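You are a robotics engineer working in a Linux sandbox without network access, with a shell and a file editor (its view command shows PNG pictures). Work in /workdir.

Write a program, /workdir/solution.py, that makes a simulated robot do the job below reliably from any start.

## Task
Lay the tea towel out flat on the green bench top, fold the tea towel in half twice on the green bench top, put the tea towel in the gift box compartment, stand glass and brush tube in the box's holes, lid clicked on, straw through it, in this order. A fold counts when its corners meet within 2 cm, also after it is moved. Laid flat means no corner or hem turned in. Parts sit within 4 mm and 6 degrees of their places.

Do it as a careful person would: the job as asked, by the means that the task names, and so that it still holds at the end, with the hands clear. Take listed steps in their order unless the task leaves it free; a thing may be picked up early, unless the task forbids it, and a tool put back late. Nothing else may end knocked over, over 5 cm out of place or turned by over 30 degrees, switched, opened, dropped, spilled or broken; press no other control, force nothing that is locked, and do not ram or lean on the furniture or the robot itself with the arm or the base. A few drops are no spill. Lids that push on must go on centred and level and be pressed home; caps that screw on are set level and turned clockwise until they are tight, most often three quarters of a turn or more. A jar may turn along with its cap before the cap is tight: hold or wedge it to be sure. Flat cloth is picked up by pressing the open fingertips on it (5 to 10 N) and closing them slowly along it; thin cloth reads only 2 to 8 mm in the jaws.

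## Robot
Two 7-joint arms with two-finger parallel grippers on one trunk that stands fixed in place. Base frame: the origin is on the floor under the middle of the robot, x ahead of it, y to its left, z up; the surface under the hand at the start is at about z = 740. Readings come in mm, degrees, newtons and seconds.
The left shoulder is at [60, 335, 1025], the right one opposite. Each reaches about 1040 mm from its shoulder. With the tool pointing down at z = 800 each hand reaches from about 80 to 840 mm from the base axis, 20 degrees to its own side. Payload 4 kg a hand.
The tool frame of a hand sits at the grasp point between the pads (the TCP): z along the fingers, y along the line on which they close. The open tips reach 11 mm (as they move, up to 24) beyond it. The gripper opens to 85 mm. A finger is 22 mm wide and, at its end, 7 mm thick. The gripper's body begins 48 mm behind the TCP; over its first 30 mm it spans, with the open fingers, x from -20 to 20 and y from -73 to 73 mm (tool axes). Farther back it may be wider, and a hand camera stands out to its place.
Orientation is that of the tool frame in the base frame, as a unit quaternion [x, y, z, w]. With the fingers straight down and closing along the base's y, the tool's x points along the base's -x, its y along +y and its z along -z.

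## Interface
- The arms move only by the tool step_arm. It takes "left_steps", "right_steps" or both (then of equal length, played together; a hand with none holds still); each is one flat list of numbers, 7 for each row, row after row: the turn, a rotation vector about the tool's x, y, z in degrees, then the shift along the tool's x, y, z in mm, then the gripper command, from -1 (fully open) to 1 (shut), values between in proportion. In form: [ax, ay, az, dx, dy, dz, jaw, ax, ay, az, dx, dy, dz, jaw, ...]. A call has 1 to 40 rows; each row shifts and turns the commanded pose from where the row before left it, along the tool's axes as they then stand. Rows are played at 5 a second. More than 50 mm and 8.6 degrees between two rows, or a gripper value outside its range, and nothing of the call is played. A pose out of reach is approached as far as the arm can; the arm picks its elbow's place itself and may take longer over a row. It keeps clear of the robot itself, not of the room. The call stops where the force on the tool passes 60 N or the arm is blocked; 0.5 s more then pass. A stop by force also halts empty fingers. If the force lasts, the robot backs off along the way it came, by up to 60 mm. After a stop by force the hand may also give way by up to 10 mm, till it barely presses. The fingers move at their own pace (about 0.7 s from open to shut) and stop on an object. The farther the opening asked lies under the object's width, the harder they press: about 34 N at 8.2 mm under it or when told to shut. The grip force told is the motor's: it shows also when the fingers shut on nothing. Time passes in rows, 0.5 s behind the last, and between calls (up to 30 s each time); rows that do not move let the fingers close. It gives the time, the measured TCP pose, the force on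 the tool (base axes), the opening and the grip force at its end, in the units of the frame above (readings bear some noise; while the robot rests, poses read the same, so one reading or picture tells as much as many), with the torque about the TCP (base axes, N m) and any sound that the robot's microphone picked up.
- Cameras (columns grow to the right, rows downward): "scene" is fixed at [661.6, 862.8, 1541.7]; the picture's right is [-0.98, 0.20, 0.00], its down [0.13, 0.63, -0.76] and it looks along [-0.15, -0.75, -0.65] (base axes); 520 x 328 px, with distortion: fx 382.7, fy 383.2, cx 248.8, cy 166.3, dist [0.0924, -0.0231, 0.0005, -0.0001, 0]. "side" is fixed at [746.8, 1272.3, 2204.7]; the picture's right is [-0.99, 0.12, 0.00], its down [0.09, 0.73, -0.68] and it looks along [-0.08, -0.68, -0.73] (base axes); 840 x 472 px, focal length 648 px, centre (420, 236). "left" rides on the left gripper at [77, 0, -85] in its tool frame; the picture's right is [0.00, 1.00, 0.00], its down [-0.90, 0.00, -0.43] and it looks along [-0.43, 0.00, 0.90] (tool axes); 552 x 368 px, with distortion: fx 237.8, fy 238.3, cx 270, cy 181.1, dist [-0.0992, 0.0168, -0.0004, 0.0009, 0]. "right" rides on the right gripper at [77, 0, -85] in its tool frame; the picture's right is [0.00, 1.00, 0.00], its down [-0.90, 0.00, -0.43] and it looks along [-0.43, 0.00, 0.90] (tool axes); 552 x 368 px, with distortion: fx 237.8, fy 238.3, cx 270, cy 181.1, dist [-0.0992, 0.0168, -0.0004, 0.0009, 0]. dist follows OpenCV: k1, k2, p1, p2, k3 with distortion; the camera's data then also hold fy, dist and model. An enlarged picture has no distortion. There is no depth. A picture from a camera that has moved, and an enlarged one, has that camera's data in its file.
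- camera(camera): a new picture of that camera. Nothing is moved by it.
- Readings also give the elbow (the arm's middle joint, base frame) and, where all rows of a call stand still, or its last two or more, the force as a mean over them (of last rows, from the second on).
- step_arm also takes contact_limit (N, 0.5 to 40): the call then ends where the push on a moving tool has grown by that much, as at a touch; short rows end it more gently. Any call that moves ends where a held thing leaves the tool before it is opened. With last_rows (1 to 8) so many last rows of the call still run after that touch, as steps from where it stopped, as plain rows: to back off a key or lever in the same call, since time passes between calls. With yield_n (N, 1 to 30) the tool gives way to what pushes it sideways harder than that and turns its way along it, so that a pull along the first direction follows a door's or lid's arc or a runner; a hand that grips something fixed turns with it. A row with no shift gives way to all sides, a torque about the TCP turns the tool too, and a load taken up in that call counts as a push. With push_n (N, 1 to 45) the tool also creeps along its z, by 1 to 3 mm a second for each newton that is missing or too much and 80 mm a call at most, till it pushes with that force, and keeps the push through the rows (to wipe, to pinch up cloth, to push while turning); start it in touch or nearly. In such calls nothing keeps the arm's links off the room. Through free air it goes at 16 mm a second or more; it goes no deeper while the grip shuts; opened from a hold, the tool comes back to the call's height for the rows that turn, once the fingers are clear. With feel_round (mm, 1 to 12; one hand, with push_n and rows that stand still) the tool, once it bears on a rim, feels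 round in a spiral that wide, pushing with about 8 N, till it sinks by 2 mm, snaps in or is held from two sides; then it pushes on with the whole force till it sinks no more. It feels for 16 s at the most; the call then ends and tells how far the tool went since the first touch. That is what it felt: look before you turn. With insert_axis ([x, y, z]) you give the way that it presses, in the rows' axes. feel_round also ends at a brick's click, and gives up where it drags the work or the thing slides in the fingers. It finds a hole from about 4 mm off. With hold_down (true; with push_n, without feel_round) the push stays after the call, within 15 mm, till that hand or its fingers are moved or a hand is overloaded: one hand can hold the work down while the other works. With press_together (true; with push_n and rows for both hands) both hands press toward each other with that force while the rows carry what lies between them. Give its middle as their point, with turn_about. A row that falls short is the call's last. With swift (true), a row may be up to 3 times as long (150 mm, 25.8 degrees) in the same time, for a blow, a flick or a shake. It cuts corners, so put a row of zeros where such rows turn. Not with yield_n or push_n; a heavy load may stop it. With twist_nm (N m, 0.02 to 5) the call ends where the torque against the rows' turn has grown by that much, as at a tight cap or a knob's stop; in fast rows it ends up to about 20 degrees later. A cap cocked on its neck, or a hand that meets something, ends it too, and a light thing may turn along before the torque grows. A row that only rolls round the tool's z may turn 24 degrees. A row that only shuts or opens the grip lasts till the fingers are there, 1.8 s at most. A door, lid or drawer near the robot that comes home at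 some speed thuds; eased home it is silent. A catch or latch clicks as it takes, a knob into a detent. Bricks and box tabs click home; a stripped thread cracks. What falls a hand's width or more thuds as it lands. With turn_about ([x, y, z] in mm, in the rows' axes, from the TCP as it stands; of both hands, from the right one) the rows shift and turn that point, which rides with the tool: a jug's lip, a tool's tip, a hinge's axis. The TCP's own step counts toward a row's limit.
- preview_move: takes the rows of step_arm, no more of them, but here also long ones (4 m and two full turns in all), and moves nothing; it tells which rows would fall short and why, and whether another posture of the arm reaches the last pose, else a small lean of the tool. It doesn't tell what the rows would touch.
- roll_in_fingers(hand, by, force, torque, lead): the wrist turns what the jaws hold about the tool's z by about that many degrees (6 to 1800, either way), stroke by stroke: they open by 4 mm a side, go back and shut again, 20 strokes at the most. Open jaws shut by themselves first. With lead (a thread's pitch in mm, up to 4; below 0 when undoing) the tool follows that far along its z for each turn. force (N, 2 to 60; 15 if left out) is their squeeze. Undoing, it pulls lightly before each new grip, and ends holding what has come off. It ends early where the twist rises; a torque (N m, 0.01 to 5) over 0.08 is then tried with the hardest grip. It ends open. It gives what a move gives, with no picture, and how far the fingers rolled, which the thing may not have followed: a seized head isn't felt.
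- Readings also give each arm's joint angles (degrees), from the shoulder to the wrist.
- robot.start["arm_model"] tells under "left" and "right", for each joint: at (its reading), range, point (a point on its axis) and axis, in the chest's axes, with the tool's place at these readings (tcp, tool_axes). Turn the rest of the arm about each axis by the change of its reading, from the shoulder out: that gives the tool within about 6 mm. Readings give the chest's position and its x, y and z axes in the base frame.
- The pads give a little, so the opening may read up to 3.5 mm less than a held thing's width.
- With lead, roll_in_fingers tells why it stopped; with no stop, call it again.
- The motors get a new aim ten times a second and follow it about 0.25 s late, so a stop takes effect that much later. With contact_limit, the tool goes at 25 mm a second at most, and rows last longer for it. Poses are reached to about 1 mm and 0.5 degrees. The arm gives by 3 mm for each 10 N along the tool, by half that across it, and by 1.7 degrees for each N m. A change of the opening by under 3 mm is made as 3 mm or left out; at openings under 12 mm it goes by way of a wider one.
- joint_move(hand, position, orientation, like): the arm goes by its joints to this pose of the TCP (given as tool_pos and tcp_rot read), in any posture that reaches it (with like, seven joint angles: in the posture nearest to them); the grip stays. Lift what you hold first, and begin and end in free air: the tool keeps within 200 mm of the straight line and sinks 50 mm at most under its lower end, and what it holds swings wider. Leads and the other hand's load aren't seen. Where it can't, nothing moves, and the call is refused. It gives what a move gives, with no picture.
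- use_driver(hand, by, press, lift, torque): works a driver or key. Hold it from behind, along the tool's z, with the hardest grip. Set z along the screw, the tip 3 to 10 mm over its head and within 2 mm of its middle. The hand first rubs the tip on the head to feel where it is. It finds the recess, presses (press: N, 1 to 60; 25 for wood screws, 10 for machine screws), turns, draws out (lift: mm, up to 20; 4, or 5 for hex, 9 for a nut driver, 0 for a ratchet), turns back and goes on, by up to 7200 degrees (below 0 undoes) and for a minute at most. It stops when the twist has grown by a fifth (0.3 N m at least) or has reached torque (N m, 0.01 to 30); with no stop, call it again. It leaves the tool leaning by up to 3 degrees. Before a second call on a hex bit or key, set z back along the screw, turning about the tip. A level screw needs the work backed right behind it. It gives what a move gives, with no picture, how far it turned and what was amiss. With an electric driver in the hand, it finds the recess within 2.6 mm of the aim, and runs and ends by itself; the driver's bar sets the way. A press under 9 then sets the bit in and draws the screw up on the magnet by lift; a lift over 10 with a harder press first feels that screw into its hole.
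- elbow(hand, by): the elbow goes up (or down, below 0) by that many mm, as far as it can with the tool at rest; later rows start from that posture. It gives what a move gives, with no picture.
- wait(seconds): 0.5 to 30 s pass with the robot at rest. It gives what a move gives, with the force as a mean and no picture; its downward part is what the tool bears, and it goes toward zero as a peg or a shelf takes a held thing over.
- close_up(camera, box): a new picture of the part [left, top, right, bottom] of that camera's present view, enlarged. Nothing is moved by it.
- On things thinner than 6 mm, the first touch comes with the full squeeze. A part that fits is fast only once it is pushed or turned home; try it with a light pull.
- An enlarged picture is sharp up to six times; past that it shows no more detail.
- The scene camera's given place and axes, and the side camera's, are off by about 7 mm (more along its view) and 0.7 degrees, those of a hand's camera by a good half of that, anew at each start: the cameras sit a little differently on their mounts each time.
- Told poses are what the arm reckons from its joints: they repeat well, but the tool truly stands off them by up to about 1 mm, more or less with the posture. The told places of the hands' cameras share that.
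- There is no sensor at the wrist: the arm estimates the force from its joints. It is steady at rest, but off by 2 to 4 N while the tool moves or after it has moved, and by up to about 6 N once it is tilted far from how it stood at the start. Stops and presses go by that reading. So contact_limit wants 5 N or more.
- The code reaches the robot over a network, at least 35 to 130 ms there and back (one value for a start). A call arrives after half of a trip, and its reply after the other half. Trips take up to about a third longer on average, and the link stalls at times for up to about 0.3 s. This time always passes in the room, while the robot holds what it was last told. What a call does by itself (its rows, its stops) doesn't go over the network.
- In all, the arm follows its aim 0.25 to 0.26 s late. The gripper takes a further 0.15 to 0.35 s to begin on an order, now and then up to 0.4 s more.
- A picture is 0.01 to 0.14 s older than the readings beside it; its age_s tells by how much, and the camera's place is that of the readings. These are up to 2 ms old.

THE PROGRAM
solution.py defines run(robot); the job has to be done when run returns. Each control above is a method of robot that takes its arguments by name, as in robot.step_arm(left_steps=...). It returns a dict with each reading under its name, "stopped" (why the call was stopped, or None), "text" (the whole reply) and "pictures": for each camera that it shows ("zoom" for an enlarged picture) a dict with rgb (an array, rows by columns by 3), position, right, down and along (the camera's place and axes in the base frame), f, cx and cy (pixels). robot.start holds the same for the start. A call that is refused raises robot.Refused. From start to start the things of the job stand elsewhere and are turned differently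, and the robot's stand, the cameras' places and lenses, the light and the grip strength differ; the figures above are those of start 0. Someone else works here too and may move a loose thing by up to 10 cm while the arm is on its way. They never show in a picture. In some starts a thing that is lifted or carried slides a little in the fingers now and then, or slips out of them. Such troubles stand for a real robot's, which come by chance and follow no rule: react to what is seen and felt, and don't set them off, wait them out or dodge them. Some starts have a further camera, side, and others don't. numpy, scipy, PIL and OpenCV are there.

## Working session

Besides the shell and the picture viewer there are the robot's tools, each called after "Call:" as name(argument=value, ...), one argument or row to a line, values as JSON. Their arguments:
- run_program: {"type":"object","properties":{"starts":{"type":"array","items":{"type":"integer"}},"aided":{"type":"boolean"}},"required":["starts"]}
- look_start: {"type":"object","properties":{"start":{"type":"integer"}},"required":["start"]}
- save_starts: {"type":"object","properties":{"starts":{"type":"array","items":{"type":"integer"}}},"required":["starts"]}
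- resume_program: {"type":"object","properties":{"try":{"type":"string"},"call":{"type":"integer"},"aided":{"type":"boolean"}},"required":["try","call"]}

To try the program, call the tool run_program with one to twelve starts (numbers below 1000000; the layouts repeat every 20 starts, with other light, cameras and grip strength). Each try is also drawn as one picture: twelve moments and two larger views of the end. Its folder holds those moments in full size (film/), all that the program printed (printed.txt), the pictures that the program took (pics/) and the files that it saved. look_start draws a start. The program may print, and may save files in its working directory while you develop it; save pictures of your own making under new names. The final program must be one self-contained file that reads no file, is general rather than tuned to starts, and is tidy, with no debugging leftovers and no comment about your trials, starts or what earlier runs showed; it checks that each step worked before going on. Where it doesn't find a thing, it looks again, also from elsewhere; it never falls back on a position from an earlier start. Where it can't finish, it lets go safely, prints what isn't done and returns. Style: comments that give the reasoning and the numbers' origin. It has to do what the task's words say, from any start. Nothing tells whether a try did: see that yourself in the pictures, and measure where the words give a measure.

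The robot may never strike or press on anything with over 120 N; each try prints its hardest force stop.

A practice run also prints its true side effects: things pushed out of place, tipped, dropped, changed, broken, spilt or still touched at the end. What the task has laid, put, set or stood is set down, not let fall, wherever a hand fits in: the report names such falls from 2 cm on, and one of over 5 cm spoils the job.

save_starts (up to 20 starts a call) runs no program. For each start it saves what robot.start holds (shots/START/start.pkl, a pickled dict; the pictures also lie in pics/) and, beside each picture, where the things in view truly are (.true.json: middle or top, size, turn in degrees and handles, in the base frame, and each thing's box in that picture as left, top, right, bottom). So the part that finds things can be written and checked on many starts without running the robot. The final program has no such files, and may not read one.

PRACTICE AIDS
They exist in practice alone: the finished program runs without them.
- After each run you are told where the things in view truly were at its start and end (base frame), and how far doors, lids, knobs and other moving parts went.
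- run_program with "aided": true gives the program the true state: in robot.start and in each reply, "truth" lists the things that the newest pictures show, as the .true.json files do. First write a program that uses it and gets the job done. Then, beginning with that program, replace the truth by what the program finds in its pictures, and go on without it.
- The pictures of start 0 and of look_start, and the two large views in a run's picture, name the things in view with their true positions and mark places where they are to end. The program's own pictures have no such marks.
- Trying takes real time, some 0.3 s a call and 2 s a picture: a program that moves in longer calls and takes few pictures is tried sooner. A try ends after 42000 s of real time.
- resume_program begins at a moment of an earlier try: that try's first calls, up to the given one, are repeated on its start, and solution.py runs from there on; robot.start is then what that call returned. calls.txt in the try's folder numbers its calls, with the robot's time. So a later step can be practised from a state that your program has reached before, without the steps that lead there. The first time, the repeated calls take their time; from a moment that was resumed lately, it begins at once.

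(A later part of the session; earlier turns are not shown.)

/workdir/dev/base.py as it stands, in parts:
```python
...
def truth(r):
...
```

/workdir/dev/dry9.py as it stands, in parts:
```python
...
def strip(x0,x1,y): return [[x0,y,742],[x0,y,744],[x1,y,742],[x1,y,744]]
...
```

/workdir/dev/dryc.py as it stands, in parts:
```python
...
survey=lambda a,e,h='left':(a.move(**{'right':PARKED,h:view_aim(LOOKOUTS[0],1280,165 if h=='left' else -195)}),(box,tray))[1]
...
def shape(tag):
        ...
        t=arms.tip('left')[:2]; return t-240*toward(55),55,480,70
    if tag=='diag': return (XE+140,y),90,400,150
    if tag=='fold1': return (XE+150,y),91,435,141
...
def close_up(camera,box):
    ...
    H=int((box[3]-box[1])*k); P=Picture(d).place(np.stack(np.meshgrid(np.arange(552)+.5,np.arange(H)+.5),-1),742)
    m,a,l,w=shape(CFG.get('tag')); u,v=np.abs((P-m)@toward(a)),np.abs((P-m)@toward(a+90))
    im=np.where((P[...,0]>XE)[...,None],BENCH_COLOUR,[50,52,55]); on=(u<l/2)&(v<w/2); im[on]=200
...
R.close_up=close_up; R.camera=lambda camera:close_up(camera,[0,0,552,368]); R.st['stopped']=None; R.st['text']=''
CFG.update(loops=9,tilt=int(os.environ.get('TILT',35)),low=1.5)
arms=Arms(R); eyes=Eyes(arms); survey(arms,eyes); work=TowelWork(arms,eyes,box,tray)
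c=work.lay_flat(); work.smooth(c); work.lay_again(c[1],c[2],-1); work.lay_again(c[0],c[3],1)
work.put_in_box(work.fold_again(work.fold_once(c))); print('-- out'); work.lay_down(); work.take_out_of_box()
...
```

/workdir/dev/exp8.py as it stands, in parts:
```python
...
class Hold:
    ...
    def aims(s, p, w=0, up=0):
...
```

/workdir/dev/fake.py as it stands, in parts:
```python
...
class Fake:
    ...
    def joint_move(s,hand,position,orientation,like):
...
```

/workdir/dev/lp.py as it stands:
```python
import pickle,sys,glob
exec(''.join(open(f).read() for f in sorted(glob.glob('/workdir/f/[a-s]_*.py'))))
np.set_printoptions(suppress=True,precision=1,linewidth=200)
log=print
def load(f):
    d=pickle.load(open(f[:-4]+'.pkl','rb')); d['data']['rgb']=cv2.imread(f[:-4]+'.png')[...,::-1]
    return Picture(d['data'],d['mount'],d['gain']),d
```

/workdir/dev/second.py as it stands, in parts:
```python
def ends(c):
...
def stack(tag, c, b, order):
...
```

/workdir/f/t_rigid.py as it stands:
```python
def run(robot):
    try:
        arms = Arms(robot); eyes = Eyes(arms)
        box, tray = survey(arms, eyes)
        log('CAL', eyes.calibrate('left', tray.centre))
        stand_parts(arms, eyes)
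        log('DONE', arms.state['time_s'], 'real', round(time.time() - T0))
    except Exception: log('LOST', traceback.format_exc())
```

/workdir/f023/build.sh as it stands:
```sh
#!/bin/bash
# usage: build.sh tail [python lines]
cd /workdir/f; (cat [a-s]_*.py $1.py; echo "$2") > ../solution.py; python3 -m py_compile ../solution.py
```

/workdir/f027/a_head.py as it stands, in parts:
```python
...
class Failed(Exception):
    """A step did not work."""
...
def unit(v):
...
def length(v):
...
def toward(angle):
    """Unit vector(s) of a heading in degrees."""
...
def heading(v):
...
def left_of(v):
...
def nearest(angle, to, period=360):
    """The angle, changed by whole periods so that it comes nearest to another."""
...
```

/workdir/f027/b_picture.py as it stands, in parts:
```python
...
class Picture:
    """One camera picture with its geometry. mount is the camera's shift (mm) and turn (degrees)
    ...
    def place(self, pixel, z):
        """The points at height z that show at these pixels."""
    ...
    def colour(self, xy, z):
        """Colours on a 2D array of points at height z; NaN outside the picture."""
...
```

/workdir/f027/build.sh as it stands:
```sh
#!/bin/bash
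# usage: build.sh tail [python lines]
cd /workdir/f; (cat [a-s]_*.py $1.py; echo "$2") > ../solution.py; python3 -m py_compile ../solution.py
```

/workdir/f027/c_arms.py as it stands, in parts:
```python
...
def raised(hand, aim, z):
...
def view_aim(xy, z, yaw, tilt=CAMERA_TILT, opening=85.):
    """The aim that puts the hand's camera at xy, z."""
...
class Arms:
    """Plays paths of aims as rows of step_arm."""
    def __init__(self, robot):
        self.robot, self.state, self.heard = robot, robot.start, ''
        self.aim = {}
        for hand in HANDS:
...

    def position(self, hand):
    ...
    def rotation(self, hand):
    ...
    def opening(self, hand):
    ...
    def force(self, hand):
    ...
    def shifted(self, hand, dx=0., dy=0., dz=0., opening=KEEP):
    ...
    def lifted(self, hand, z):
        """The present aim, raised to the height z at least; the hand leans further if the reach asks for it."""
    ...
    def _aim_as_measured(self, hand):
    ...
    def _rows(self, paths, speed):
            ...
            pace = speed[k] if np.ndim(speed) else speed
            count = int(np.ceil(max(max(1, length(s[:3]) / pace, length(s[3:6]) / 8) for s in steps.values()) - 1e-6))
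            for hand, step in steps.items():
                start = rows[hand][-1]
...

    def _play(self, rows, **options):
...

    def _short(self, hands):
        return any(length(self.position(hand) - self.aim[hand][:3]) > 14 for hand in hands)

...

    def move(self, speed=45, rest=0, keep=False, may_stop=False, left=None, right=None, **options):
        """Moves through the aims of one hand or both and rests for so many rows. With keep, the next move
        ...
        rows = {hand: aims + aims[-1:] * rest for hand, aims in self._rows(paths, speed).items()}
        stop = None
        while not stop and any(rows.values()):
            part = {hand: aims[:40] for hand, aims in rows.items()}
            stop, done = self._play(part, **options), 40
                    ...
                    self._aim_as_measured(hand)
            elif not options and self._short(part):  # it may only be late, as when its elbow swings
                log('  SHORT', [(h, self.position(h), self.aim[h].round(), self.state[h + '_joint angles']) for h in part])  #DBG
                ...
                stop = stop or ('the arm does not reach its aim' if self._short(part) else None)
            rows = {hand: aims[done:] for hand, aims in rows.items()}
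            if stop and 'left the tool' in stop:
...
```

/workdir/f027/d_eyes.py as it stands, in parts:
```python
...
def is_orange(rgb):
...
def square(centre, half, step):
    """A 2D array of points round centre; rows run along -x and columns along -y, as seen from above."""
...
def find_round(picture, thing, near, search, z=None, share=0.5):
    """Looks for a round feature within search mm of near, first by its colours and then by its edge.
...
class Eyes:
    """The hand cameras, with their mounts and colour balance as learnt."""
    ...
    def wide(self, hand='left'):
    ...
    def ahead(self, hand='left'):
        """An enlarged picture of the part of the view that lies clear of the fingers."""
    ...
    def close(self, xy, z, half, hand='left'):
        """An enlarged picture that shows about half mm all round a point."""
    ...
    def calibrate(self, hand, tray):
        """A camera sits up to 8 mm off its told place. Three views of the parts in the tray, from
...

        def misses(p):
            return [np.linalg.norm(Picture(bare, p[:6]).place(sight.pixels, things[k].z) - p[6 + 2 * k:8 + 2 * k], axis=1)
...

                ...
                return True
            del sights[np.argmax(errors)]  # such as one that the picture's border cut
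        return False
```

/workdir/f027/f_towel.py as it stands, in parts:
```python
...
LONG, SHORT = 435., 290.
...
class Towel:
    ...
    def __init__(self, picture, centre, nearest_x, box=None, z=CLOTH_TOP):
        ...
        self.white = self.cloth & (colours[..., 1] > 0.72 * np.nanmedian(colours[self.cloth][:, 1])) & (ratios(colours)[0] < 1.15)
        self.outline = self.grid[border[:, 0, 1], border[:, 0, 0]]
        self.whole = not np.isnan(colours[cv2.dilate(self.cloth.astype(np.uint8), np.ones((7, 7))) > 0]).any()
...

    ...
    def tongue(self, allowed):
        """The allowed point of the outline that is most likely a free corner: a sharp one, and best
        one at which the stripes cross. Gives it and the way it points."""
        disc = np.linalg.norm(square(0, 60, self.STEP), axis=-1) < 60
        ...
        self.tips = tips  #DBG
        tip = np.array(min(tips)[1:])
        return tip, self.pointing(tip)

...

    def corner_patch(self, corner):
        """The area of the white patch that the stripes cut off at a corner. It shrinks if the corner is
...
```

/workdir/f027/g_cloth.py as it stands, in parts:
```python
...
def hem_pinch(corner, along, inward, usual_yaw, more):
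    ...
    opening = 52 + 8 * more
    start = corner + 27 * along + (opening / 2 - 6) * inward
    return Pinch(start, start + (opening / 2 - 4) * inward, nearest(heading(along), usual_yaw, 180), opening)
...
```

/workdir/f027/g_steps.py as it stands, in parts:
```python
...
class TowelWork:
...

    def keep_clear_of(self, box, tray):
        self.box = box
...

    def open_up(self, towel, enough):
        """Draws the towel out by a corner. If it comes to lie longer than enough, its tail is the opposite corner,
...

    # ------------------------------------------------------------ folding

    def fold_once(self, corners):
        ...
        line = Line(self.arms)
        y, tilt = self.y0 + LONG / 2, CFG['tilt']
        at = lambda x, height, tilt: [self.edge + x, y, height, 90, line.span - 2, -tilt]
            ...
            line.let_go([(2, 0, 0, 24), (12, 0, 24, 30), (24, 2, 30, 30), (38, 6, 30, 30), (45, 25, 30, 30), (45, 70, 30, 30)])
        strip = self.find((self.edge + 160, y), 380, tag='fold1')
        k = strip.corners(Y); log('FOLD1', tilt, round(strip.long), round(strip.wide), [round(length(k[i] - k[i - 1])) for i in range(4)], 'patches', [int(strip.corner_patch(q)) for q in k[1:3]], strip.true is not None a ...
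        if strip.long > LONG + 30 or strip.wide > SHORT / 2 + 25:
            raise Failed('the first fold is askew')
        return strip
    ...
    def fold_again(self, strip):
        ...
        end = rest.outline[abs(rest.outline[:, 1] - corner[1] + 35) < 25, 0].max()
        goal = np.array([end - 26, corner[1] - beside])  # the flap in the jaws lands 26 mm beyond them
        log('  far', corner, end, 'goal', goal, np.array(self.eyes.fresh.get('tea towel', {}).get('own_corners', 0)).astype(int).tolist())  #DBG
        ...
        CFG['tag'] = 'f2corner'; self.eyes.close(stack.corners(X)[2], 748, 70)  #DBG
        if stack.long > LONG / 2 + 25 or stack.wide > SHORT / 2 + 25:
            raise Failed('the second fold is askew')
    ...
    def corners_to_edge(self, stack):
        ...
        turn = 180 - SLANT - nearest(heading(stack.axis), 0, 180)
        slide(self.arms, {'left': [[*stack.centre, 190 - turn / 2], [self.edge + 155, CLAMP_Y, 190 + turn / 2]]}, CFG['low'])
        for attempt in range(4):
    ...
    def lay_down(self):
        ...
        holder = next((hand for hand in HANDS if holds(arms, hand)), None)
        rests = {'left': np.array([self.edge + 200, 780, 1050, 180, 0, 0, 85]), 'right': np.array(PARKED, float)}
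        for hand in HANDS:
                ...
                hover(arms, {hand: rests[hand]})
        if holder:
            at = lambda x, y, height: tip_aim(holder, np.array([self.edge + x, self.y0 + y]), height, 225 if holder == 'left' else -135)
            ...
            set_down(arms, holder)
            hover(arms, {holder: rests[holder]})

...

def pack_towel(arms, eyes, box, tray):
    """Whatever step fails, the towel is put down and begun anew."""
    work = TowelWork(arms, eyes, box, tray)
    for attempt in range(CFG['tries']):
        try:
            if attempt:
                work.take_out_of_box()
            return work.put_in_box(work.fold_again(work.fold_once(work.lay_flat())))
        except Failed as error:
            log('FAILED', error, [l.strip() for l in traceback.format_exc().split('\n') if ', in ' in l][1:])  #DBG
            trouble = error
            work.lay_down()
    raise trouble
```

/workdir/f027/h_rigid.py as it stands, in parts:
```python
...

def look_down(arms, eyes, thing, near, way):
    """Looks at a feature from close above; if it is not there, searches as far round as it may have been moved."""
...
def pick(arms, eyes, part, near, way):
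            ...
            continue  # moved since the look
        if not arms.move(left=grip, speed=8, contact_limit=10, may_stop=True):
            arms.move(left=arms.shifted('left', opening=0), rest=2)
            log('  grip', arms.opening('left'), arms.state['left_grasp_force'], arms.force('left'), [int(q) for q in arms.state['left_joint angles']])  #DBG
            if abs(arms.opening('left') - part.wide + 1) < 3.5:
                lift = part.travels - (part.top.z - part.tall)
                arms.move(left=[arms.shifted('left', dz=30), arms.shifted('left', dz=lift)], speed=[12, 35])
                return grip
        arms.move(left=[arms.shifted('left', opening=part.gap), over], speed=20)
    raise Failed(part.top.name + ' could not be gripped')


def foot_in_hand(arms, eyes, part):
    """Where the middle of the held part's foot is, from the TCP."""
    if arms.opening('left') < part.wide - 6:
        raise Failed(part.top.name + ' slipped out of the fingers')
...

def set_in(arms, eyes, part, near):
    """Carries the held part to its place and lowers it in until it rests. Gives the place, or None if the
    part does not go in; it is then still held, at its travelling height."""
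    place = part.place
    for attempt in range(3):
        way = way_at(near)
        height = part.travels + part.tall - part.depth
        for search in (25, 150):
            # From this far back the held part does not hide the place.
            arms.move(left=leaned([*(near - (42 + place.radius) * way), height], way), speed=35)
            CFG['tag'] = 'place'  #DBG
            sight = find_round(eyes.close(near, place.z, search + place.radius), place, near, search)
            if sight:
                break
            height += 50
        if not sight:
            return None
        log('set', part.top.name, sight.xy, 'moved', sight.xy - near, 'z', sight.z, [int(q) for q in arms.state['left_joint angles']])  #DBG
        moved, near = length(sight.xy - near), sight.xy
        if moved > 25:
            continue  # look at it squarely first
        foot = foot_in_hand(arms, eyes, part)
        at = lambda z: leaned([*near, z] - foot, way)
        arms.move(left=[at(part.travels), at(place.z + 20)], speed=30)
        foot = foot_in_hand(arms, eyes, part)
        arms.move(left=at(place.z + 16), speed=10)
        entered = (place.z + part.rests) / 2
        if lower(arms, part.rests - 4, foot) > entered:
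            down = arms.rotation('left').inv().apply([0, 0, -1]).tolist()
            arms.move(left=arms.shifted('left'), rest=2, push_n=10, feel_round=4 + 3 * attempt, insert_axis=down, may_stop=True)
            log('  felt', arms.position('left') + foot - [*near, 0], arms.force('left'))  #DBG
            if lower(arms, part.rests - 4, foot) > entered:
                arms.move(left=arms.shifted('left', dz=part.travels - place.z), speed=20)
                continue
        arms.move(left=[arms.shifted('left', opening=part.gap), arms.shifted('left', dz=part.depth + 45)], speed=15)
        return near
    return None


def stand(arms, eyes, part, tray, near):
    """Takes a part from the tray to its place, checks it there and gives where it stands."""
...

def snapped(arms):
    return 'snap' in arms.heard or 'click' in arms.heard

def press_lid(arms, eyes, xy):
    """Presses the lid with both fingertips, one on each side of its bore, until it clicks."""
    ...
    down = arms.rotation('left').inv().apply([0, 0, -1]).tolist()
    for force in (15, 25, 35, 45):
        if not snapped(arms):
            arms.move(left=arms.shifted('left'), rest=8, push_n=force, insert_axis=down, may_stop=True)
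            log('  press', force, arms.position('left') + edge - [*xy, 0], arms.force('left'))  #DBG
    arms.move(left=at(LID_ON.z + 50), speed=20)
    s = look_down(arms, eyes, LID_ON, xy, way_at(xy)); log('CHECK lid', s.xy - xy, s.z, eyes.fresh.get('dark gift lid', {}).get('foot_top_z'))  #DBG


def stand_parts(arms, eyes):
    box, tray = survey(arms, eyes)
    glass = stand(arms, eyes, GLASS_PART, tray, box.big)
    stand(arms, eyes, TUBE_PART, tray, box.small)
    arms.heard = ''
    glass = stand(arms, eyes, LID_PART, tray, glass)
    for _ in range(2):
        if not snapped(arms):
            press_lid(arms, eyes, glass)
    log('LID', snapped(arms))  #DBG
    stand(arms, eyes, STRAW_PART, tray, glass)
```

```bash
cd /workdir; cp -r f f028; python3 - <<'EOF'
import re
def sub(f,a,b,n=1):
    s=open(f).read(); assert s.count(a)>=1,(f,a[:60]); assert n!=1 or s.count(a)==1,(f,a[:60],s.count(a)); open(f,'w').write(s.replace(a,b))
def cut(f,a,b,new):
    s=open(f).read(); i=s.index(a); j=s.index(b,i); open(f,'w').write(s[:i]+new+s[j:])

f='f/c_arms.py'
cut(f,"    def _short(self, hands):","    def move(self","""    def _error(self, hands):
        return max(length(self.position(hand) - self.aim[hand][:3]) for hand in hands)

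    def home(self, hand):
        \"\"\"Brings an empty hand high over the bench, and its arm into the plain posture.\"\"\"
        side = 1 if hand == 'left' else -1
        self.move(may_stop=True, **{hand: [self.lifted(hand, 950), [480, 335 * side, 1100, 180 * side, 0, 0, KEEP]]})
        try:
            self.state = self.robot.joint_move(hand=hand, position=[480, 335 * side, 1100], like=[0, 25, 0, 80, 0, 75, 0],
                                               orientation=orientation(180).as_quat().tolist())
        except self.robot.Refused:
            log('  HOME REFUSED')  #DBG
            return
        self.aim[hand][3] = 180 * side
        self._aim_as_measured(hand)
        log('  HOME', hand, self.state[hand + '_joint angles'])  #DBG

    def unwind(self, hand):
        \"\"\"Near the trunk the shoulder or the wrist may swing over into its mirror posture, in which joints
        soon meet their ends. This brings the arm of an empty hand back from there.\"\"\"
        joints = self.state[hand + '_joint angles']
        if joints[1] < -25 or max(abs(joints[2]), abs(joints[4])) > 125:
            log('  UNWIND', hand, joints)  #DBG
            self.home(hand)

""")
cut(f,"            elif not options and self._short(part)","            rows = {hand: aims[done:]","""            elif not options and self._error(part) > 14:  # the arm may only be late, as when its elbow swings
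                log('  SHORT', [(h, self.position(h), self.aim[h].round(), self.state[h + '_joint angles']) for h in part])  #DBG
                stop = self._play({hand: aims[-1:] * 5 for hand, aims in part.items()})
                keep = keep and self._error(part) < 14
                stop = stop or ('the arm does not reach its aim' if self._error(part) > 25 else None)
""")
sub(f,"""                stop = None
                if any(rows.values()):
                    rows = self._rows""","""                stop, self.lost_at = None, self.position('left')[:2]
                if any(rows.values()):
                    rows = self._rows""")
sub(f,"        self.robot, self.state, self.heard = robot, robot.start, ''\n        self.aim = {}","        self.robot, self.state = robot, robot.start\n        self.aim, self.heard, self.lost_at = {}, '', None")

f='f/d_eyes.py'
cut(f,"        def misses(p):","        return False\n\n\n" if False else "            del sights[np.argmax","""        # The mount's roll only turns each picture about the tray, which these views hardly tell; it is left at 0.
        def misses(p):
            return [np.linalg.norm(Picture(bare, np.r_[p[:5], 0]).place(sight.pixels, things[k].z) - p[5 + 2 * k:7 + 2 * k], axis=1)
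                    - things[k].radius for k, bare, sight in sights]

        first = {k: sight.xy for k, _, sight in sights}
        while len(sights) >= 6:
            # The priors are the stated spreads (4 mm, 0.4 degrees) against 0.5 mm for an edge point.
            fit = least_squares(lambda p: np.concatenate([p[:3] / 4, p[3:5] / 0.4, *misses(p)]),
                                np.r_[np.zeros(5), np.ravel([first.get(k, tray) for k in range(3)])], loss='soft_l1', f_scale=0.6)
            errors = [np.sqrt(np.mean(miss ** 2)) for miss in misses(fit.x)]
            log('calib', hand, fit.x[:5].round(2).tolist(), len(sights), 'worst', round(max(errors), 2), [(fit.x[5 + 2 * k:7 + 2 * k] - self.truth[n]['centre'][:2]).round(1).tolist() for k, n in enumerate(('dark gift lid', 'green brush tube', 'gift glass')) if n in self.truth])  #DBG
            if max(errors) < 0.8:
                self.mount[hand] = np.r_[fit.x[:5], 0]
                return True
""")

f='f/f_towel.py'
sub(f,"        self.outline = self.grid[border","        self.red = self.cloth & is_red(colours)\n        self.outline = self.grid[border")
sub(f,"    def corner_patch(self","""    def stripes_slant(self, angle):
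        \"\"\"From -1 to 1: how far the stripes, which cross at right angles, are turned to the left of a heading.\"\"\"
        along_x, along_y = np.gradient(cv2.GaussianBlur(self.red.astype(np.float32), (0, 0), 1.2))
        return np.average(np.sin(4 * (np.arctan2(along_y, along_x) - np.radians(angle))), weights=np.hypot(along_x, along_y))

    def corner_patch(self""")
sub('f/g_cloth.py',"start = corner + 27 * along","start = corner + 23 * along")

f='f/g_steps.py'
cut(f,"    def open_up(self","    # ------------------------------------------------------------ folding",'''    def stretch(self, tip, way, enough):
        """Draws the towel out by a corner that points along way. If it comes to lie longer than enough, its tail is
        the opposite corner, and the right hand takes that. Else the towel is set down. Gives its length."""
        arms = self.arms
        # The corner has to point to the camera's side, which leads in the drag; else the cloth wraps round the fingers.
        middle = 180 + heading(tip - SHOULDER['left'][:2])  # of the wrist's range
        yaw = np.clip(nearest(180 + heading(way), middle), middle - 155, middle + 155)
        take(arms, lambda more: {'left': tip_pinch(tip, way, yaw, more)})
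        along = self.draw_out()
        held = arms.tip('left')[:2]
        towel = self.look(held - 450 * along, 330, yaw=heading(along) - 180, hand='right', tag='tail')
        tail = towel.farthest(-along) if towel.seen else held
        log('LONG', round(length(tail - held)), tail)  #DBG
        if length(tail - held) < enough:
            set_down(arms, 'left')
        else:
            # The right hand leans here and bears only on its fingertips' rear edges, so it takes hold further in.
            # Turned far from its arm's heading, it would have to lean its wrist against the left shoulder.
            way, middle = unit(towel.pointing(tail) + unit(tail - held)), heading(tail - SHOULDER['right'][:2]) - 180
            yaw = np.clip(nearest(heading(way), middle, 180), middle - 25, middle + 25)
            take(arms, lambda more: {'right': tip_pinch(tail - 7 * way, way, yaw, more)})
        return length(tail - held)

    def open_up(self):
        """The hands hold a diagonal. Hung from it and dragged down, the towel shows its other corners as two peaks.
        The upper one shares a long hem with one end of the diagonal, and by that hem the towel is laid open.
        Gives the number of the corner that was held by its tip, which leaves it creased."""
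        arms, line = self.arms, Line(self.arms)
        angle, span = 58, min(464, line.span + 12)  # at this heading either hem is in reach
        end = np.array([self.edge + 35, self.y0 + 25]) + span / 2 * toward(angle)
        line.go([[KEEP, KEEP, 110, KEEP, KEEP, 0], [*(end + 335 * toward(angle - 90)), 290, angle, span, 0]], 40, rest=2)
        line.go([[*end, 16, angle, span, 0]], 32)
        set_down(arms, 'left')
        towel = self.look((self.edge + 290, self.y0 + 220), 430, tag='diag')
        if not towel.seen:
            raise Failed('the towel was not found')

        def peak(tip, way):
            ring = [point for point in towel.outline if 345 < length(point - tip) < 445]
            if not ring:
                raise Failed('no third corner was found')
            corner = max(ring, key=lambda point: point @ way)
            log('THIRD', corner, round(length(tip - corner)), towel.true is not None and (towel.true[:, :2] - corner)[np.argmin(np.linalg.norm(towel.true[:, :2] - corner, axis=1))])  #DBG
            return corner, unit(tip - corner)

        # The upper layer shows all its stripes and the lower one few, and the two slant opposite ways.
        left_on_top = towel.stripes_slant(angle) < 0.07
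        log('SLANT', round(float(towel.stripes_slant(angle)), 2))  #DBG
        if left_on_top:
            corner, along = peak(arms.tip('right')[:2], toward(angle - 65))
            take(arms, lambda more: {'left': hem_pinch(corner, along, -left_of(along), 240, more)})
        else:
            tip = towel.farthest(toward(angle + 10))
            way = unit(towel.pointing(tip) + toward(angle))
            corner, along = peak(tip - 24 * way, toward(angle - 115))
            set_down(arms, 'right')
            take(arms, lambda more: {'left': tip_pinch(tip, way, nearest(180 + heading(way), 240), more),
                                     'right': hem_pinch(corner, along, left_of(along), -90, more)})
        self.lay(Line(arms), LONG - 59)
        return 0 if left_on_top else 3

    def lay(self, line, span):
        """Lets the towel hang from a long hem and drags it away from the robot over the bench's edge, which
        turns the lower hem back."""
        at = lambda x, height: [self.edge + x, self.y0 + LONG / 2, height, 90, span, 0]
        line.go([[KEEP, KEEP, 130, KEEP, KEEP, 0], at(75, 317), at(-30, 307), at(-30, 217)], 38, rest=3)
        line.go([at(65, 202), at(320, 14)], 26)
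        # The hands go on as they open, so that the pinched hem unrolls ahead.
        line.let_go([(2, 0, 0, 24), (12, 0, 24, 48), (24, 0, 48, 72), (36, 0, 72, 72),
                     (38, 0, 72, 72), (40, 0, 72, 72), (40, 20, 72, 72), (40, 65, 72, 72)])

    def lay_again(self, right, left):
        """Lays the towel anew by the far hem, which runs between these corners."""
        along = unit(left - right)
        take(self.arms, lambda more: {'right': hem_pinch(right, along, left_of(along), -90, more),
                                      'left': hem_pinch(left, -along, left_of(along), 270, more)})
        line = Line(self.arms)
        self.lay(line, line.span - 1)

    def lay_flat(self):
        """Looks and takes the step that the towel's state asks for, until it lies flat. Gives its corners:
        right far, right near, left near, left far."""
        near, enough = (self.edge + 210, 450), 468  # its diagonal lies about 490 long from the fingers, a long hem 410
        ironed, lays, short_draws, creased = False, 0, 0, None
        while self.time_left():
            towel = self.find(near, tag='state')
            near, share = (self.edge + 200, self.y0 + LONG / 2), towel.area / (LONG * SHORT)
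            corners, square_on = towel.corners(Y), abs(towel.axis[1]) > 0.85
            clean = [towel.corner_patch(corner) > 340 for corner in corners]  # a flat corner shows 400 to 570 square mm
            sides = np.linalg.norm(corners - np.roll(corners, -1, axis=0), axis=1)  # right, near, left, far
            skew = length(corners[0] - corners[2]) - length(corners[1] - corners[3])
            log('STATE', round(share, 2), 'patches', [int(towel.corner_patch(q)) for q in corners], 'sides', sides.astype(int).tolist(), 'skew', round(skew), 'ironed' * ironed, lays, short_draws, creased)  #DBG
            if square_on and share > 0.96 and not ironed:
                iron(self.arms, towel.frame(Y))
                ironed = True
                continue
            if square_on and share > 0.97 and all(clean) and min(sides[[0, 2]]) > SHORT - 12 and abs(skew) < 20:
                return corners
            far_hem = sides[3] > LONG - 30 and all(clean[k] or k == creased for k in (0, 3))
            ironed, creased = False, None
            if square_on and share > 0.7 and far_hem and lays < 2:
                self.lay_again(corners[0], corners[3])
                lays += 1
            elif short_draws > 1 or 0.88 * towel.long * towel.wide < towel.area < 0.6 * LONG * SHORT:
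                self.loosen(towel.centre, 2)
                near, short_draws = (self.edge + 350, 620), 0
            else:
                # Begun at the right far corner, an open towel comes to lie the other way round.
                turn_round = square_on and share > 0.9 and self.in_reach(corners[:1])[0]
                tip = corners[0] if turn_round else towel.tongue(self.in_reach)
                drawn = self.stretch(tip, towel.pointing(tip), enough)
                lays, short_draws = 0, (short_draws + 1) * (drawn < 435)
                if drawn < enough:
                    near, enough = (self.edge + 350, 600), max(enough - 10, 440)
                else:
                    creased = self.open_up()
        raise Failed('the towel does not lie flat')

''')
sub(f,"    def keep_clear_of(self","""    def time_left(self):
        return self.arms.state['time_s'] < CFG['budget']

    def keep_clear_of(self""")
cut(f,"        y, tilt = self.y0 + LONG / 2, CFG['tilt']","        strip = self.find(","""        y = self.y0 + LONG / 2
        at = lambda x, height, tilt: [self.edge + x, y, height, 90, line.span - 2, -tilt]
        line.go([[KEEP, KEEP, 160, KEEP, line.span - 2, 0], at(20, 160, 0), at(-34, 155, 0)], 36, rest=3)
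        line.go([at(-34, 75, 12), at(40, 55, 25), at(120, 35, 35), at(190, 20, 35), at(215, 12, 35)], 20)
        line.let_go([(0, 0, 0, 26)] + [(0.57 * up, 0.82 * up, 26, 26) for up in (2, 6, 20, 45, 85)])  # along the fingers
""")
sub(f,"log('FOLD1', tilt, ","log('FOLD1', ")
sub(f,"""        if strip.long > LONG + 30 or strip.wide > SHORT / 2 + 25:
""","""        # The round of the crease adds about 9 mm; a lower corner that stuck out by 12 mm more would show here.
        upper_corners = min(strip.corner_patch(corner) for corner in strip.corners(Y)[1:3])
        if strip.long > LONG + 22 or strip.wide > SHORT / 2 + 20 or upper_corners < 340:
""")
sub(f,"goal = np.array([end - 26, corner[1] - beside])  # the flap in the jaws lands 26 mm beyond them",
      "# The flap in the jaws lands 20 mm beyond them; it is laid 3 mm further, which it loses on the way into the box.\n        goal = np.array([end - 17, corner[1] - beside - 2.5])")
sub(f,"if stack.long > LONG / 2 + 25 or stack.wide > SHORT / 2 + 25:","if stack.long > LONG / 2 + 14 or stack.wide > SHORT / 2 + 14 or stack.corner_patch(stack.corners(X)[2]) < 400:")
sub(f,"CFG['low']","1.5",2)
cut(f,"        rests = {'left'","        if holder:","""        rests = {'left': [self.edge + 200, 780, 1050, 180, 0, 0, 85], 'right': PARKED}
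        for hand in HANDS:
            if hand != holder:
                arms.move(may_stop=True, **{hand: arms.shifted(hand, opening=max(34, arms.aim[hand][6]))})
                arms.home(hand)
                arms.move(**{hand: rests[hand]})
""")
sub(f,"            hover(arms, {holder: rests[holder]})","            arms.home(holder)")
sub('f/f_towel.py',"""        tip = np.array(min(tips)[1:])
        return tip, self.pointing(tip)""","        return np.array(min(tips)[1:])")
sub('f/f_towel.py',"one at which the stripes cross. Gives it and the way it points.","one at which the stripes cross.")
EOF
grep -n "in_reach" f/g_steps.py
```

```text
65:    def in_reach(self, points):
196:                turn_round = square_on and share > 0.9 and self.in_reach(corners[:1])[0]
197:                tip = corners[0] if turn_round else towel.tongue(self.in_reach)
```

```bash
cd /workdir; cat > dev/ed.py <<'EOF'
def sub(f,a,b,n=1):
    s=open(f).read(); assert s.count(a)>=1,(f,a[:60]); assert n!=1 or s.count(a)==1,(f,a[:60],s.count(a)); open(f,'w').write(s.replace(a,b))
def cut(f,a,b,new):
    s=open(f).read(); i=s.index(a); j=s.index(b,i) if b else len(s); open(f,'w').write(s[:i]+new+s[j:])
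EOF
python3 - <<'EOF'
exec(open('dev/ed.py').read())
f='f/h_rigid.py'
sub(f,"def look_down(","""def gripped(arms, part):
    return abs(arms.opening('left') - part.wide + 1) < 3.5  # the pads give a little


def look_down(""")
cut(f,"        if not arms.move(left=grip, speed=8","    raise Failed(part.top.name + ' could not be gripped')","""        if not arms.move(left=grip, speed=8, contact_limit=10, may_stop=True):
            arms.move(left=arms.shifted('left', opening=0), rest=2)
            log('  grip', arms.opening('left'), arms.state['left_grasp_force'], arms.force('left'), [int(q) for q in arms.state['left_joint angles']])  #DBG
            if gripped(arms, part):
                lift = part.travels - (part.top.z - part.tall)
                arms.move(left=[arms.shifted('left', dz=30), arms.shifted('left', dz=lift)], speed=[12, 35])
                if gripped(arms, part):
                    return grip
                log('  SLIPPED in lift')  #DBG
        arms.move(left=[arms.shifted('left', opening=part.gap), raised('left', over, arms.aim['left'][2])], speed=20)
""")
sub(f,"    if arms.opening('left') < part.wide - 6:","    if not gripped(arms, part):")
cut(f,"def set_in(","def snapped(",'''def set_in(arms, eyes, part, near):
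    """Carries the held part to its place, lowers it in until it rests and lets go. Gives the place."""
    place = part.place
    for attempt in range(3):
        way = way_at(near)
        height = part.travels + part.tall - part.depth
        for search in (25, 150):
            # From this far back the held part does not hide the place.
            arms.move(left=leaned([*(near - (42 + place.radius) * way), height], way), speed=35)
            CFG['tag'] = 'place'  #DBG
            sight = find_round(eyes.close(near, place.z, search + place.radius), place, near, search)
            if sight:
                break
            height += 50
        if not sight:
            raise Failed(place.name + ' was not found')
        log('set', part.top.name, sight.xy, 'moved', sight.xy - near, 'z', sight.z, [int(q) for q in arms.state['left_joint angles']])  #DBG
        moved, near = length(sight.xy - near), sight.xy
        if moved > 25:
            continue  # look at it squarely first
        foot = foot_in_hand(arms, eyes, part)
        at = lambda z: leaned([*near, z] - foot, way)
        arms.move(left=[at(part.travels), at(place.z + 20)], speed=30)
        foot = foot_in_hand(arms, eyes, part)
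        arms.move(left=at(place.z + 16), speed=10)
        entered = (place.z + part.rests) / 2
        if lower(arms, part.rests - 4, foot) > entered:
            down = arms.rotation('left').inv().apply([0, 0, -1]).tolist()
            arms.move(left=arms.shifted('left'), rest=2, push_n=10, feel_round=4 + 3 * attempt, insert_axis=down, may_stop=True)
            log('  felt', arms.position('left') + foot - [*near, 0], arms.force('left'))  #DBG
            if lower(arms, part.rests - 4, foot) > entered:
                arms.move(left=arms.shifted('left', dz=part.travels - place.z), speed=20)
                continue
        arms.move(left=[arms.shifted('left', opening=part.gap), arms.shifted('left', dz=part.depth + 45)], speed=15)
        return near
    raise Failed(part.top.name + ' did not go into its place')


def put_back(arms, part, grip):
    """Returns the held part to where it was taken with this aim."""
    high = part.travels + part.tall - part.depth + 20
    at = lambda z: np.r_[grip[:2], z, grip[3:6], KEEP]
    arms.move(left=[arms.lifted('left', high), at(high), at(grip[2] + 40)], speed=30)
    arms.move(left=at(grip[2]), speed=5, contact_limit=8, may_stop=True)
    arms.move(left=[arms.shifted('left', opening=part.gap), arms.shifted('left', dz=120)], speed=20)


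def check_standing(arms, eyes, part, place):
    """Looks whether a part stands at its place, and gives where it is seen."""
    top = part.top._replace(z=part.rests + part.tall)
    if part is STRAW_PART:
        # Seen from aside, the straw's grey top stands against the orange lid, clear of the bore.
        arms.move(left=view_aim(place - 50 * way_at(place), top.z + 175, 180 + heading(way_at(place))))
        CFG['tag'] = 'straw'  #DBG
        orange = is_orange(eyes.close(place, top.z, 40).colour(square(place, 2, 0.5), top.z)).mean()
        log('CHECK straw', orange, [(t['centre'], t['tilt']) for n, t in eyes.fresh.items() if n.split()[-1] == 'straw'])  #DBG
        if orange > 0.7:
            raise Failed('the straw does not stand in the lid')
        return place
    sight = look_down(arms, eyes, top, place, way_at(place))
    log('CHECK', part.top.name, sight.xy - place, sight.z, [(t['centre'], t['tilt']) for n, t in eyes.fresh.items() if n.split()[-1] == part.top.name.split()[-1]])  #DBG
    if length(sight.xy - place) > 8 or (part is not TUBE_PART and sight.z > top.z + 8):
        raise Failed(top.name + ' does not stand in its place')
    return sight.xy


def stand(arms, eyes, part, tray, near):
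    """Takes a part from the tray to its place near a point, and gives where it stands."""
    lies = tray.centre + part.home * tray.axis
    for _ in range(3):
        grip = pick(arms, eyes, part, lies, tray.axis)
        arms.lost_at = lies = grip[:2]
        try:
            place = set_in(arms, eyes, part, near)
        except Failed as error:
            log('  SET FAILED', error, arms.lost_at)  #DBG
            trouble = error
            if gripped(arms, part):
                put_back(arms, part, grip)
                near = near if part.place.z > BOX_RIM else survey(arms, eyes)[0][part is TUBE_PART]
                continue
            # It has slipped out: either into its place, or it is taken again where it fell.
            arms.move(left=[arms.shifted('left', dz=60), arms.shifted('left', dz=60, opening=part.gap)])
            lies, place = arms.lost_at, near
            if length(lies - near) > 25:
                continue
        return check_standing(arms, eyes, part, place)
    raise trouble


''')
cut(f,"    for force in (15, 25, 35, 45):",None,'''    for force in (15, 25, 35, 45):
        arms.move(left=arms.shifted('left'), rest=8, push_n=force, insert_axis=down, may_stop=True)
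        log('  press', force, arms.position('left') + edge - [*xy, 0], arms.force('left'))  #DBG
        if snapped(arms):
            break
    arms.move(left=at(LID_ON.z + 50), speed=20)


def click_lid_on(arms, eyes, tray, glass):
    """Gives the lid's place. It is pressed home even if it has clicked as it was set on."""
    arms.heard = ''
    lid = stand(arms, eyes, LID_PART, tray, glass)
    for _ in range(3):
        press_lid(arms, lid)
        lid = check_standing(arms, eyes, LID_PART, lid)
        log('LID', snapped(arms), eyes.fresh.get('dark gift lid', {}).get('foot_top_z'))  #DBG
        if snapped(arms):
            return lid
    raise Failed('the lid did not click on')


''')
sub(f,"def press_lid(arms, eyes, xy):","def press_lid(arms, xy):")
f='f/g_steps.py'
cut(f,"def pack_towel(",None,'''def pack_towel(arms, eyes, box, tray):
    """Whatever step fails, the towel is put down and begun anew."""
    work, trouble = TowelWork(arms, eyes, box, tray), None
    while work.time_left():
        try:
            if trouble:
                work.take_out_of_box()
            return work.put_in_box(work.fold_again(work.fold_once(work.lay_flat())))
        except Failed as error:
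            log('FAILED', error, [l.strip().split(', in ')[1] for l in traceback.format_exc().split('\\n') if ', in ' in l][1:])  #DBG
            trouble = error
            work.lay_down()
    raise trouble


''')
open('f/i_job.py','w').write('''# ---------------------------------------------------------------- the job

def prepare(arms, eyes):
    """Finds box and tray and learns both cameras' mounts, once more if something was moved meanwhile."""
    box, tray = survey(arms, eyes)
    for hand in HANDS:
        for attempt in range(3):
            if attempt:
                box, tray = survey(arms, eyes)
            if hand == 'right':
                arms.move(left=[420, 450, 1080, 180, 0, 0, 85])
            if eyes.calibrate(hand, tray.centre):
                break
    arms.move(right=PARKED)
    return box, tray


def let_go(arms):
    """After a failure: sets down whatever a hand still holds, and lifts both hands clear."""
    for hand in HANDS:
        if arms.aim[hand][6] == 0 and arms.opening(hand) > 0.9:
            arms.move(speed=10, contact_limit=8, may_stop=True, **{hand: arms.shifted(hand, dz=BENCH + 25 - arms.aim[hand][2])})
        arms.move(speed=20, may_stop=True, **{hand: [arms.shifted(hand, opening=min(85, arms.opening(hand) + 25)), arms.lifted(hand, 1000)]})


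def run(robot):
    arms = Arms(robot)
    eyes = Eyes(arms)
    todo = ['the towel, folded twice, in the box', 'the glass in its hole', 'the brush tube in its hole',
            'the lid on the glass', 'the straw through the lid']
    try:
        if not CFG.get('rigid'):  #DBG
            pass  #DBG
        pack_towel(arms, eyes, *prepare(arms, eyes))
        log('TOWEL DONE', arms.state['time_s'], 'real', round(time.time() - T0))  #DBG
        todo.pop(0)
        box, tray = survey(arms, eyes)
        glass = stand(arms, eyes, GLASS_PART, tray, box.big)
        todo.pop(0)
        stand(arms, eyes, TUBE_PART, tray, box.small)
        todo.pop(0)
        lid = click_lid_on(arms, eyes, tray, glass)
        todo.pop(0)
        stand(arms, eyes, STRAW_PART, tray, lid)
        print('The gift box is packed.')
        log('DONE', arms.state['time_s'], 'real', round(time.time() - T0)); CFG['tag'] = 'final'; arms.move(left=view_aim(box.compartment, 1200, 180)); eyes.wide(); c = np.array(eyes.fresh['tea towel']['own_corners']); log('FINAL', round(max(length(a - b) for a in c for b in c)))  #DBG
    except (Failed, robot.Refused) as error:
        log('LOST', traceback.format_exc())  #DBG
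        print('Stopped, as %s. Not done: %s.' % (error, '; '.join(todo)))
        let_go(arms)
''')
sub('f/i_job.py',"""        if not CFG.get('rigid'):  #DBG
            pass  #DBG
""","")
open('f/t_run.py','w').write("""CFG.update(budget=1000)
_run = run
def run(robot):
    try: _run(robot)
    except Exception: log('CRASH', traceback.format_exc())
""")
open('f/t_rigid.py','w').write("""pack_towel = lambda *a: None
_run = run
def run(robot):
    try: _run(robot)
    except Exception: log('CRASH', traceback.format_exc())
""")
EOF
rm f/t_full.py f/t_exp1.py f/t_cloth.py; f/build.sh t_run; python3 -m pyflakes solution.py 2>/dev/null | head
python3 - <<'EOF'
exec(open('dev/ed.py').read())
f='dev/dryc.py'
sub(f,"    if tag=='diag': return (XE+140,y),90,400,150","    if tag=='diag': return (XE+240,work.y0+220),58+CFG.get('sl',0),420,220")
sub(f,"CFG.update(loops=9,tilt=int(os.environ.get('TILT',35)),low=1.5)","""CFG.update(budget=1000)
Towel.corner_patch=lambda s,c:500
Towel.stripes_slant=lambda s,a:float(os.environ.get('SL',-1))
_f=Towel.farthest
def _far(s,w):
    if abs(heading(w)-68)<1: return np.array([XE+295.,work.y0+440])
    return _f(s,w)
Towel.farthest=_far
_i=Towel.__init__
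def _init(s,*a,**k):
    tag=CUR[0]; _i(s,*a,**k)
    if tag=='diag': s.outline=np.array([[XE+415.,work.y0+190],[XE+310.,work.y0+35]])
Towel.__init__=_init""")
sub(f,"    m,a,l,w=shape(CFG.get('tag'));","    CUR[0]=CFG.get('tag'); m,a,l,w=shape(CFG.get('tag'));")
sub(f,"cnt={}","cnt={}; CUR=['']")
sub(f,"work.smooth(c); work.lay_again(c[1],c[2],-1); work.lay_again(c[0],c[3],1)","work.lay_again(c[0],c[3])")
EOF
for L in 2 4; do for SL in -1 1; do echo == $L $SL; SL=$SL python3 dev/dryc.py $L q 2>&1 | cut -c1-150 | head -20; done; done
```

```text
== 2 -1
-- out
JOINT MOVE left [-4. 15. -4. 79.  1. 86. -0.]
JOINT MOVE right [-21.  17. -28.  79.   8.  86.  -7.]
-- slip left
JOINT MOVE right [-21.  17. -28.  79.   8.  86.  -7.]
JOINT MOVE left [-4. 15. -4. 79.  1. 86. -0.]
-- slip right
JOINT MOVE left [-4. 15. -4. 79.  1. 86. -0.]
JOINT MOVE right [-21.  17. -28.  79.   8.  86.  -7.]
done 322.0
== 2 1
-- out
JOINT MOVE left [-4. 15. -4. 79.  1. 86. -0.]
JOINT MOVE right [-21.  17. -28.  79.   8.  86.  -7.]
-- slip left
JOINT MOVE right [-21.  17. -28.  79.   8.  86.  -7.]
JOINT MOVE left [-4. 15. -4. 79.  1. 86. -0.]
-- slip right
JOINT MOVE left [-4. 15. -4. 79.  1. 86. -0.]
JOINT MOVE right [-21.  17. -28.  79.   8.  86.  -7.]
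done 322.0
== 4 -1
-- out
JOINT MOVE left [-4. 15. -4. 79.  1. 86. -0.]
JOINT MOVE right [-21.  17. -28.  79.   8.  86.  -7.]
-- slip left
JOINT MOVE right [-21.  17. -28.  79.   8.  86.  -7.]
JOINT MOVE left [-4. 15. -4. 79.  1. 86. -0.]
-- slip right
JOINT MOVE left [-4. 15. -4. 79.  1. 86. -0.]
JOINT MOVE right [-21.  17. -28.  79.   8.  86.  -7.]
done 321.20000000000005
== 4 1
-- out
JOINT MOVE left [-4. 15. -4. 79.  1. 86. -0.]
JOINT MOVE right [-21.  17. -28.  79.   8.  86.  -7.]
-- slip left
JOINT MOVE right [-21.  17. -28.  79.   8.  86.  -7.]
JOINT MOVE left [-4. 15. -4. 79.  1. 86. -0.]
-- slip right
JOINT MOVE left [-4. 15. -4. 79.  1. 86. -0.]
JOINT MOVE right [-21.  17. -28.  79.   8.  86.  -7.]
done 321.20000000000005
```

```bash
cd /workdir; python3 - <<'EOF'
exec(open('dev/ed.py').read())
sub('f/h_rigid.py',"                near = near if part.place.z > BOX_RIM else survey(arms, eyes)[0][part is TUBE_PART]\n","")
f='dev/dryc.py'
sub(f,"c=work.lay_flat();","c=work.lay_flat(); print(work.stretch(c[0],unit(X-Y),400)); print('open',work.open_up());")
EOF
for L in 2 4 0; do for SL in -1 1; do echo == $L $SL; SL=$SL python3 dev/dryc.py $L q 2>&1 | cut -c1-150 | grep -v JOINT| head -20; done; done
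```

```text
== 2 -1
481.63990633242594
open 0
-- out
-- slip left
-- slip right
done 375.6
== 2 1
481.63990633242594
open 3
-- out
-- slip left
-- slip right
done 377.4
== 4 -1
481.07138776901013
open 0
Traceback (most recent call last):
  File "/workdir/dev/dryc.py", line 46, in <module>
    c=work.lay_flat(); print(work.stretch(c[0],unit(X-Y),400)); print('open',work.open_up()); work.lay_again(c[0],c[3])
                                                                                              ~~~~~~~~~~~~~~^^^^^^^^^^^
  File "<string>", line 1041, in lay_again
  File "<string>", line 761, in take
  File "<string>", line 737, in pinch
  File "<string>", line 695, in hover
  File "<string>", line 293, in move
  File "<string>", line 251, in _play
  File "/workdir/dev/fake.py", line 18, in step_arm
    assert np.linalg.norm(r[:3])<=8.6 and np.linalg.norm(r[3:6])<=50,r
           ^^^^^^^^^^^^^^^^^^^^^^^^^^^^^^^^^^^^^^^^^^^^^^^^^^^^^^^^^
AssertionError: [ 0.9  3.7  7.8  1.7 -3.9  1.  -0.6]
== 4 1
481.07138776901013
open 3
-- out
-- slip left
-- slip right
done 377.40000000000003
== 0 -1
480.7706535138591
open 0
-- out
-- slip left
-- slip right
done 377.2000000000002
== 0 1
480.7706535138591
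open 3
-- out
-- slip left
-- slip right
done 379.20000000000016
```

```bash
cd /workdir; python3 - <<'EOF'
exec(open('dev/ed.py').read())
f='f/c_arms.py'
sub(f,"""            count = int(np.ceil(max(max(1, length(s[:3]) / pace, length(s[3:6]) / 8) for s in steps.values()) - 1e-6))
""","""            # On a leaned hand, changes of yaw and lean partly add up.
            turn = max(np.sqrt(s[3:6] @ s[3:6] + abs(s[3]) * length(s[4:6])) for s in steps.values())
            count = int(np.ceil(max(1, turn / 8, *(length(s[:3]) / pace for s in steps.values())) - 1e-6))
""")
EOF
for L in 4 9; do for SL in -1 1; do echo == $L $SL; SL=$SL python3 dev/dryc.py $L q 2>&1 | cut -c1-150 | grep -v JOINT| head -20; done; done; f/build.sh t_run
```

```text
== 4 -1
481.07138776901013
open 0
-- out
-- slip left
-- slip right
done 380.8000000000001
== 4 1
481.07138776901013
open 3
-- out
-- slip left
-- slip right
done 381.60000000000014
== 9 -1
480.7844201245103
open 0
-- out
-- slip left
-- slip right
done 383.4000000000002
== 9 1
480.7844201245103
open 3
-- out
-- slip left
-- slip right
done 385.60000000000025
```

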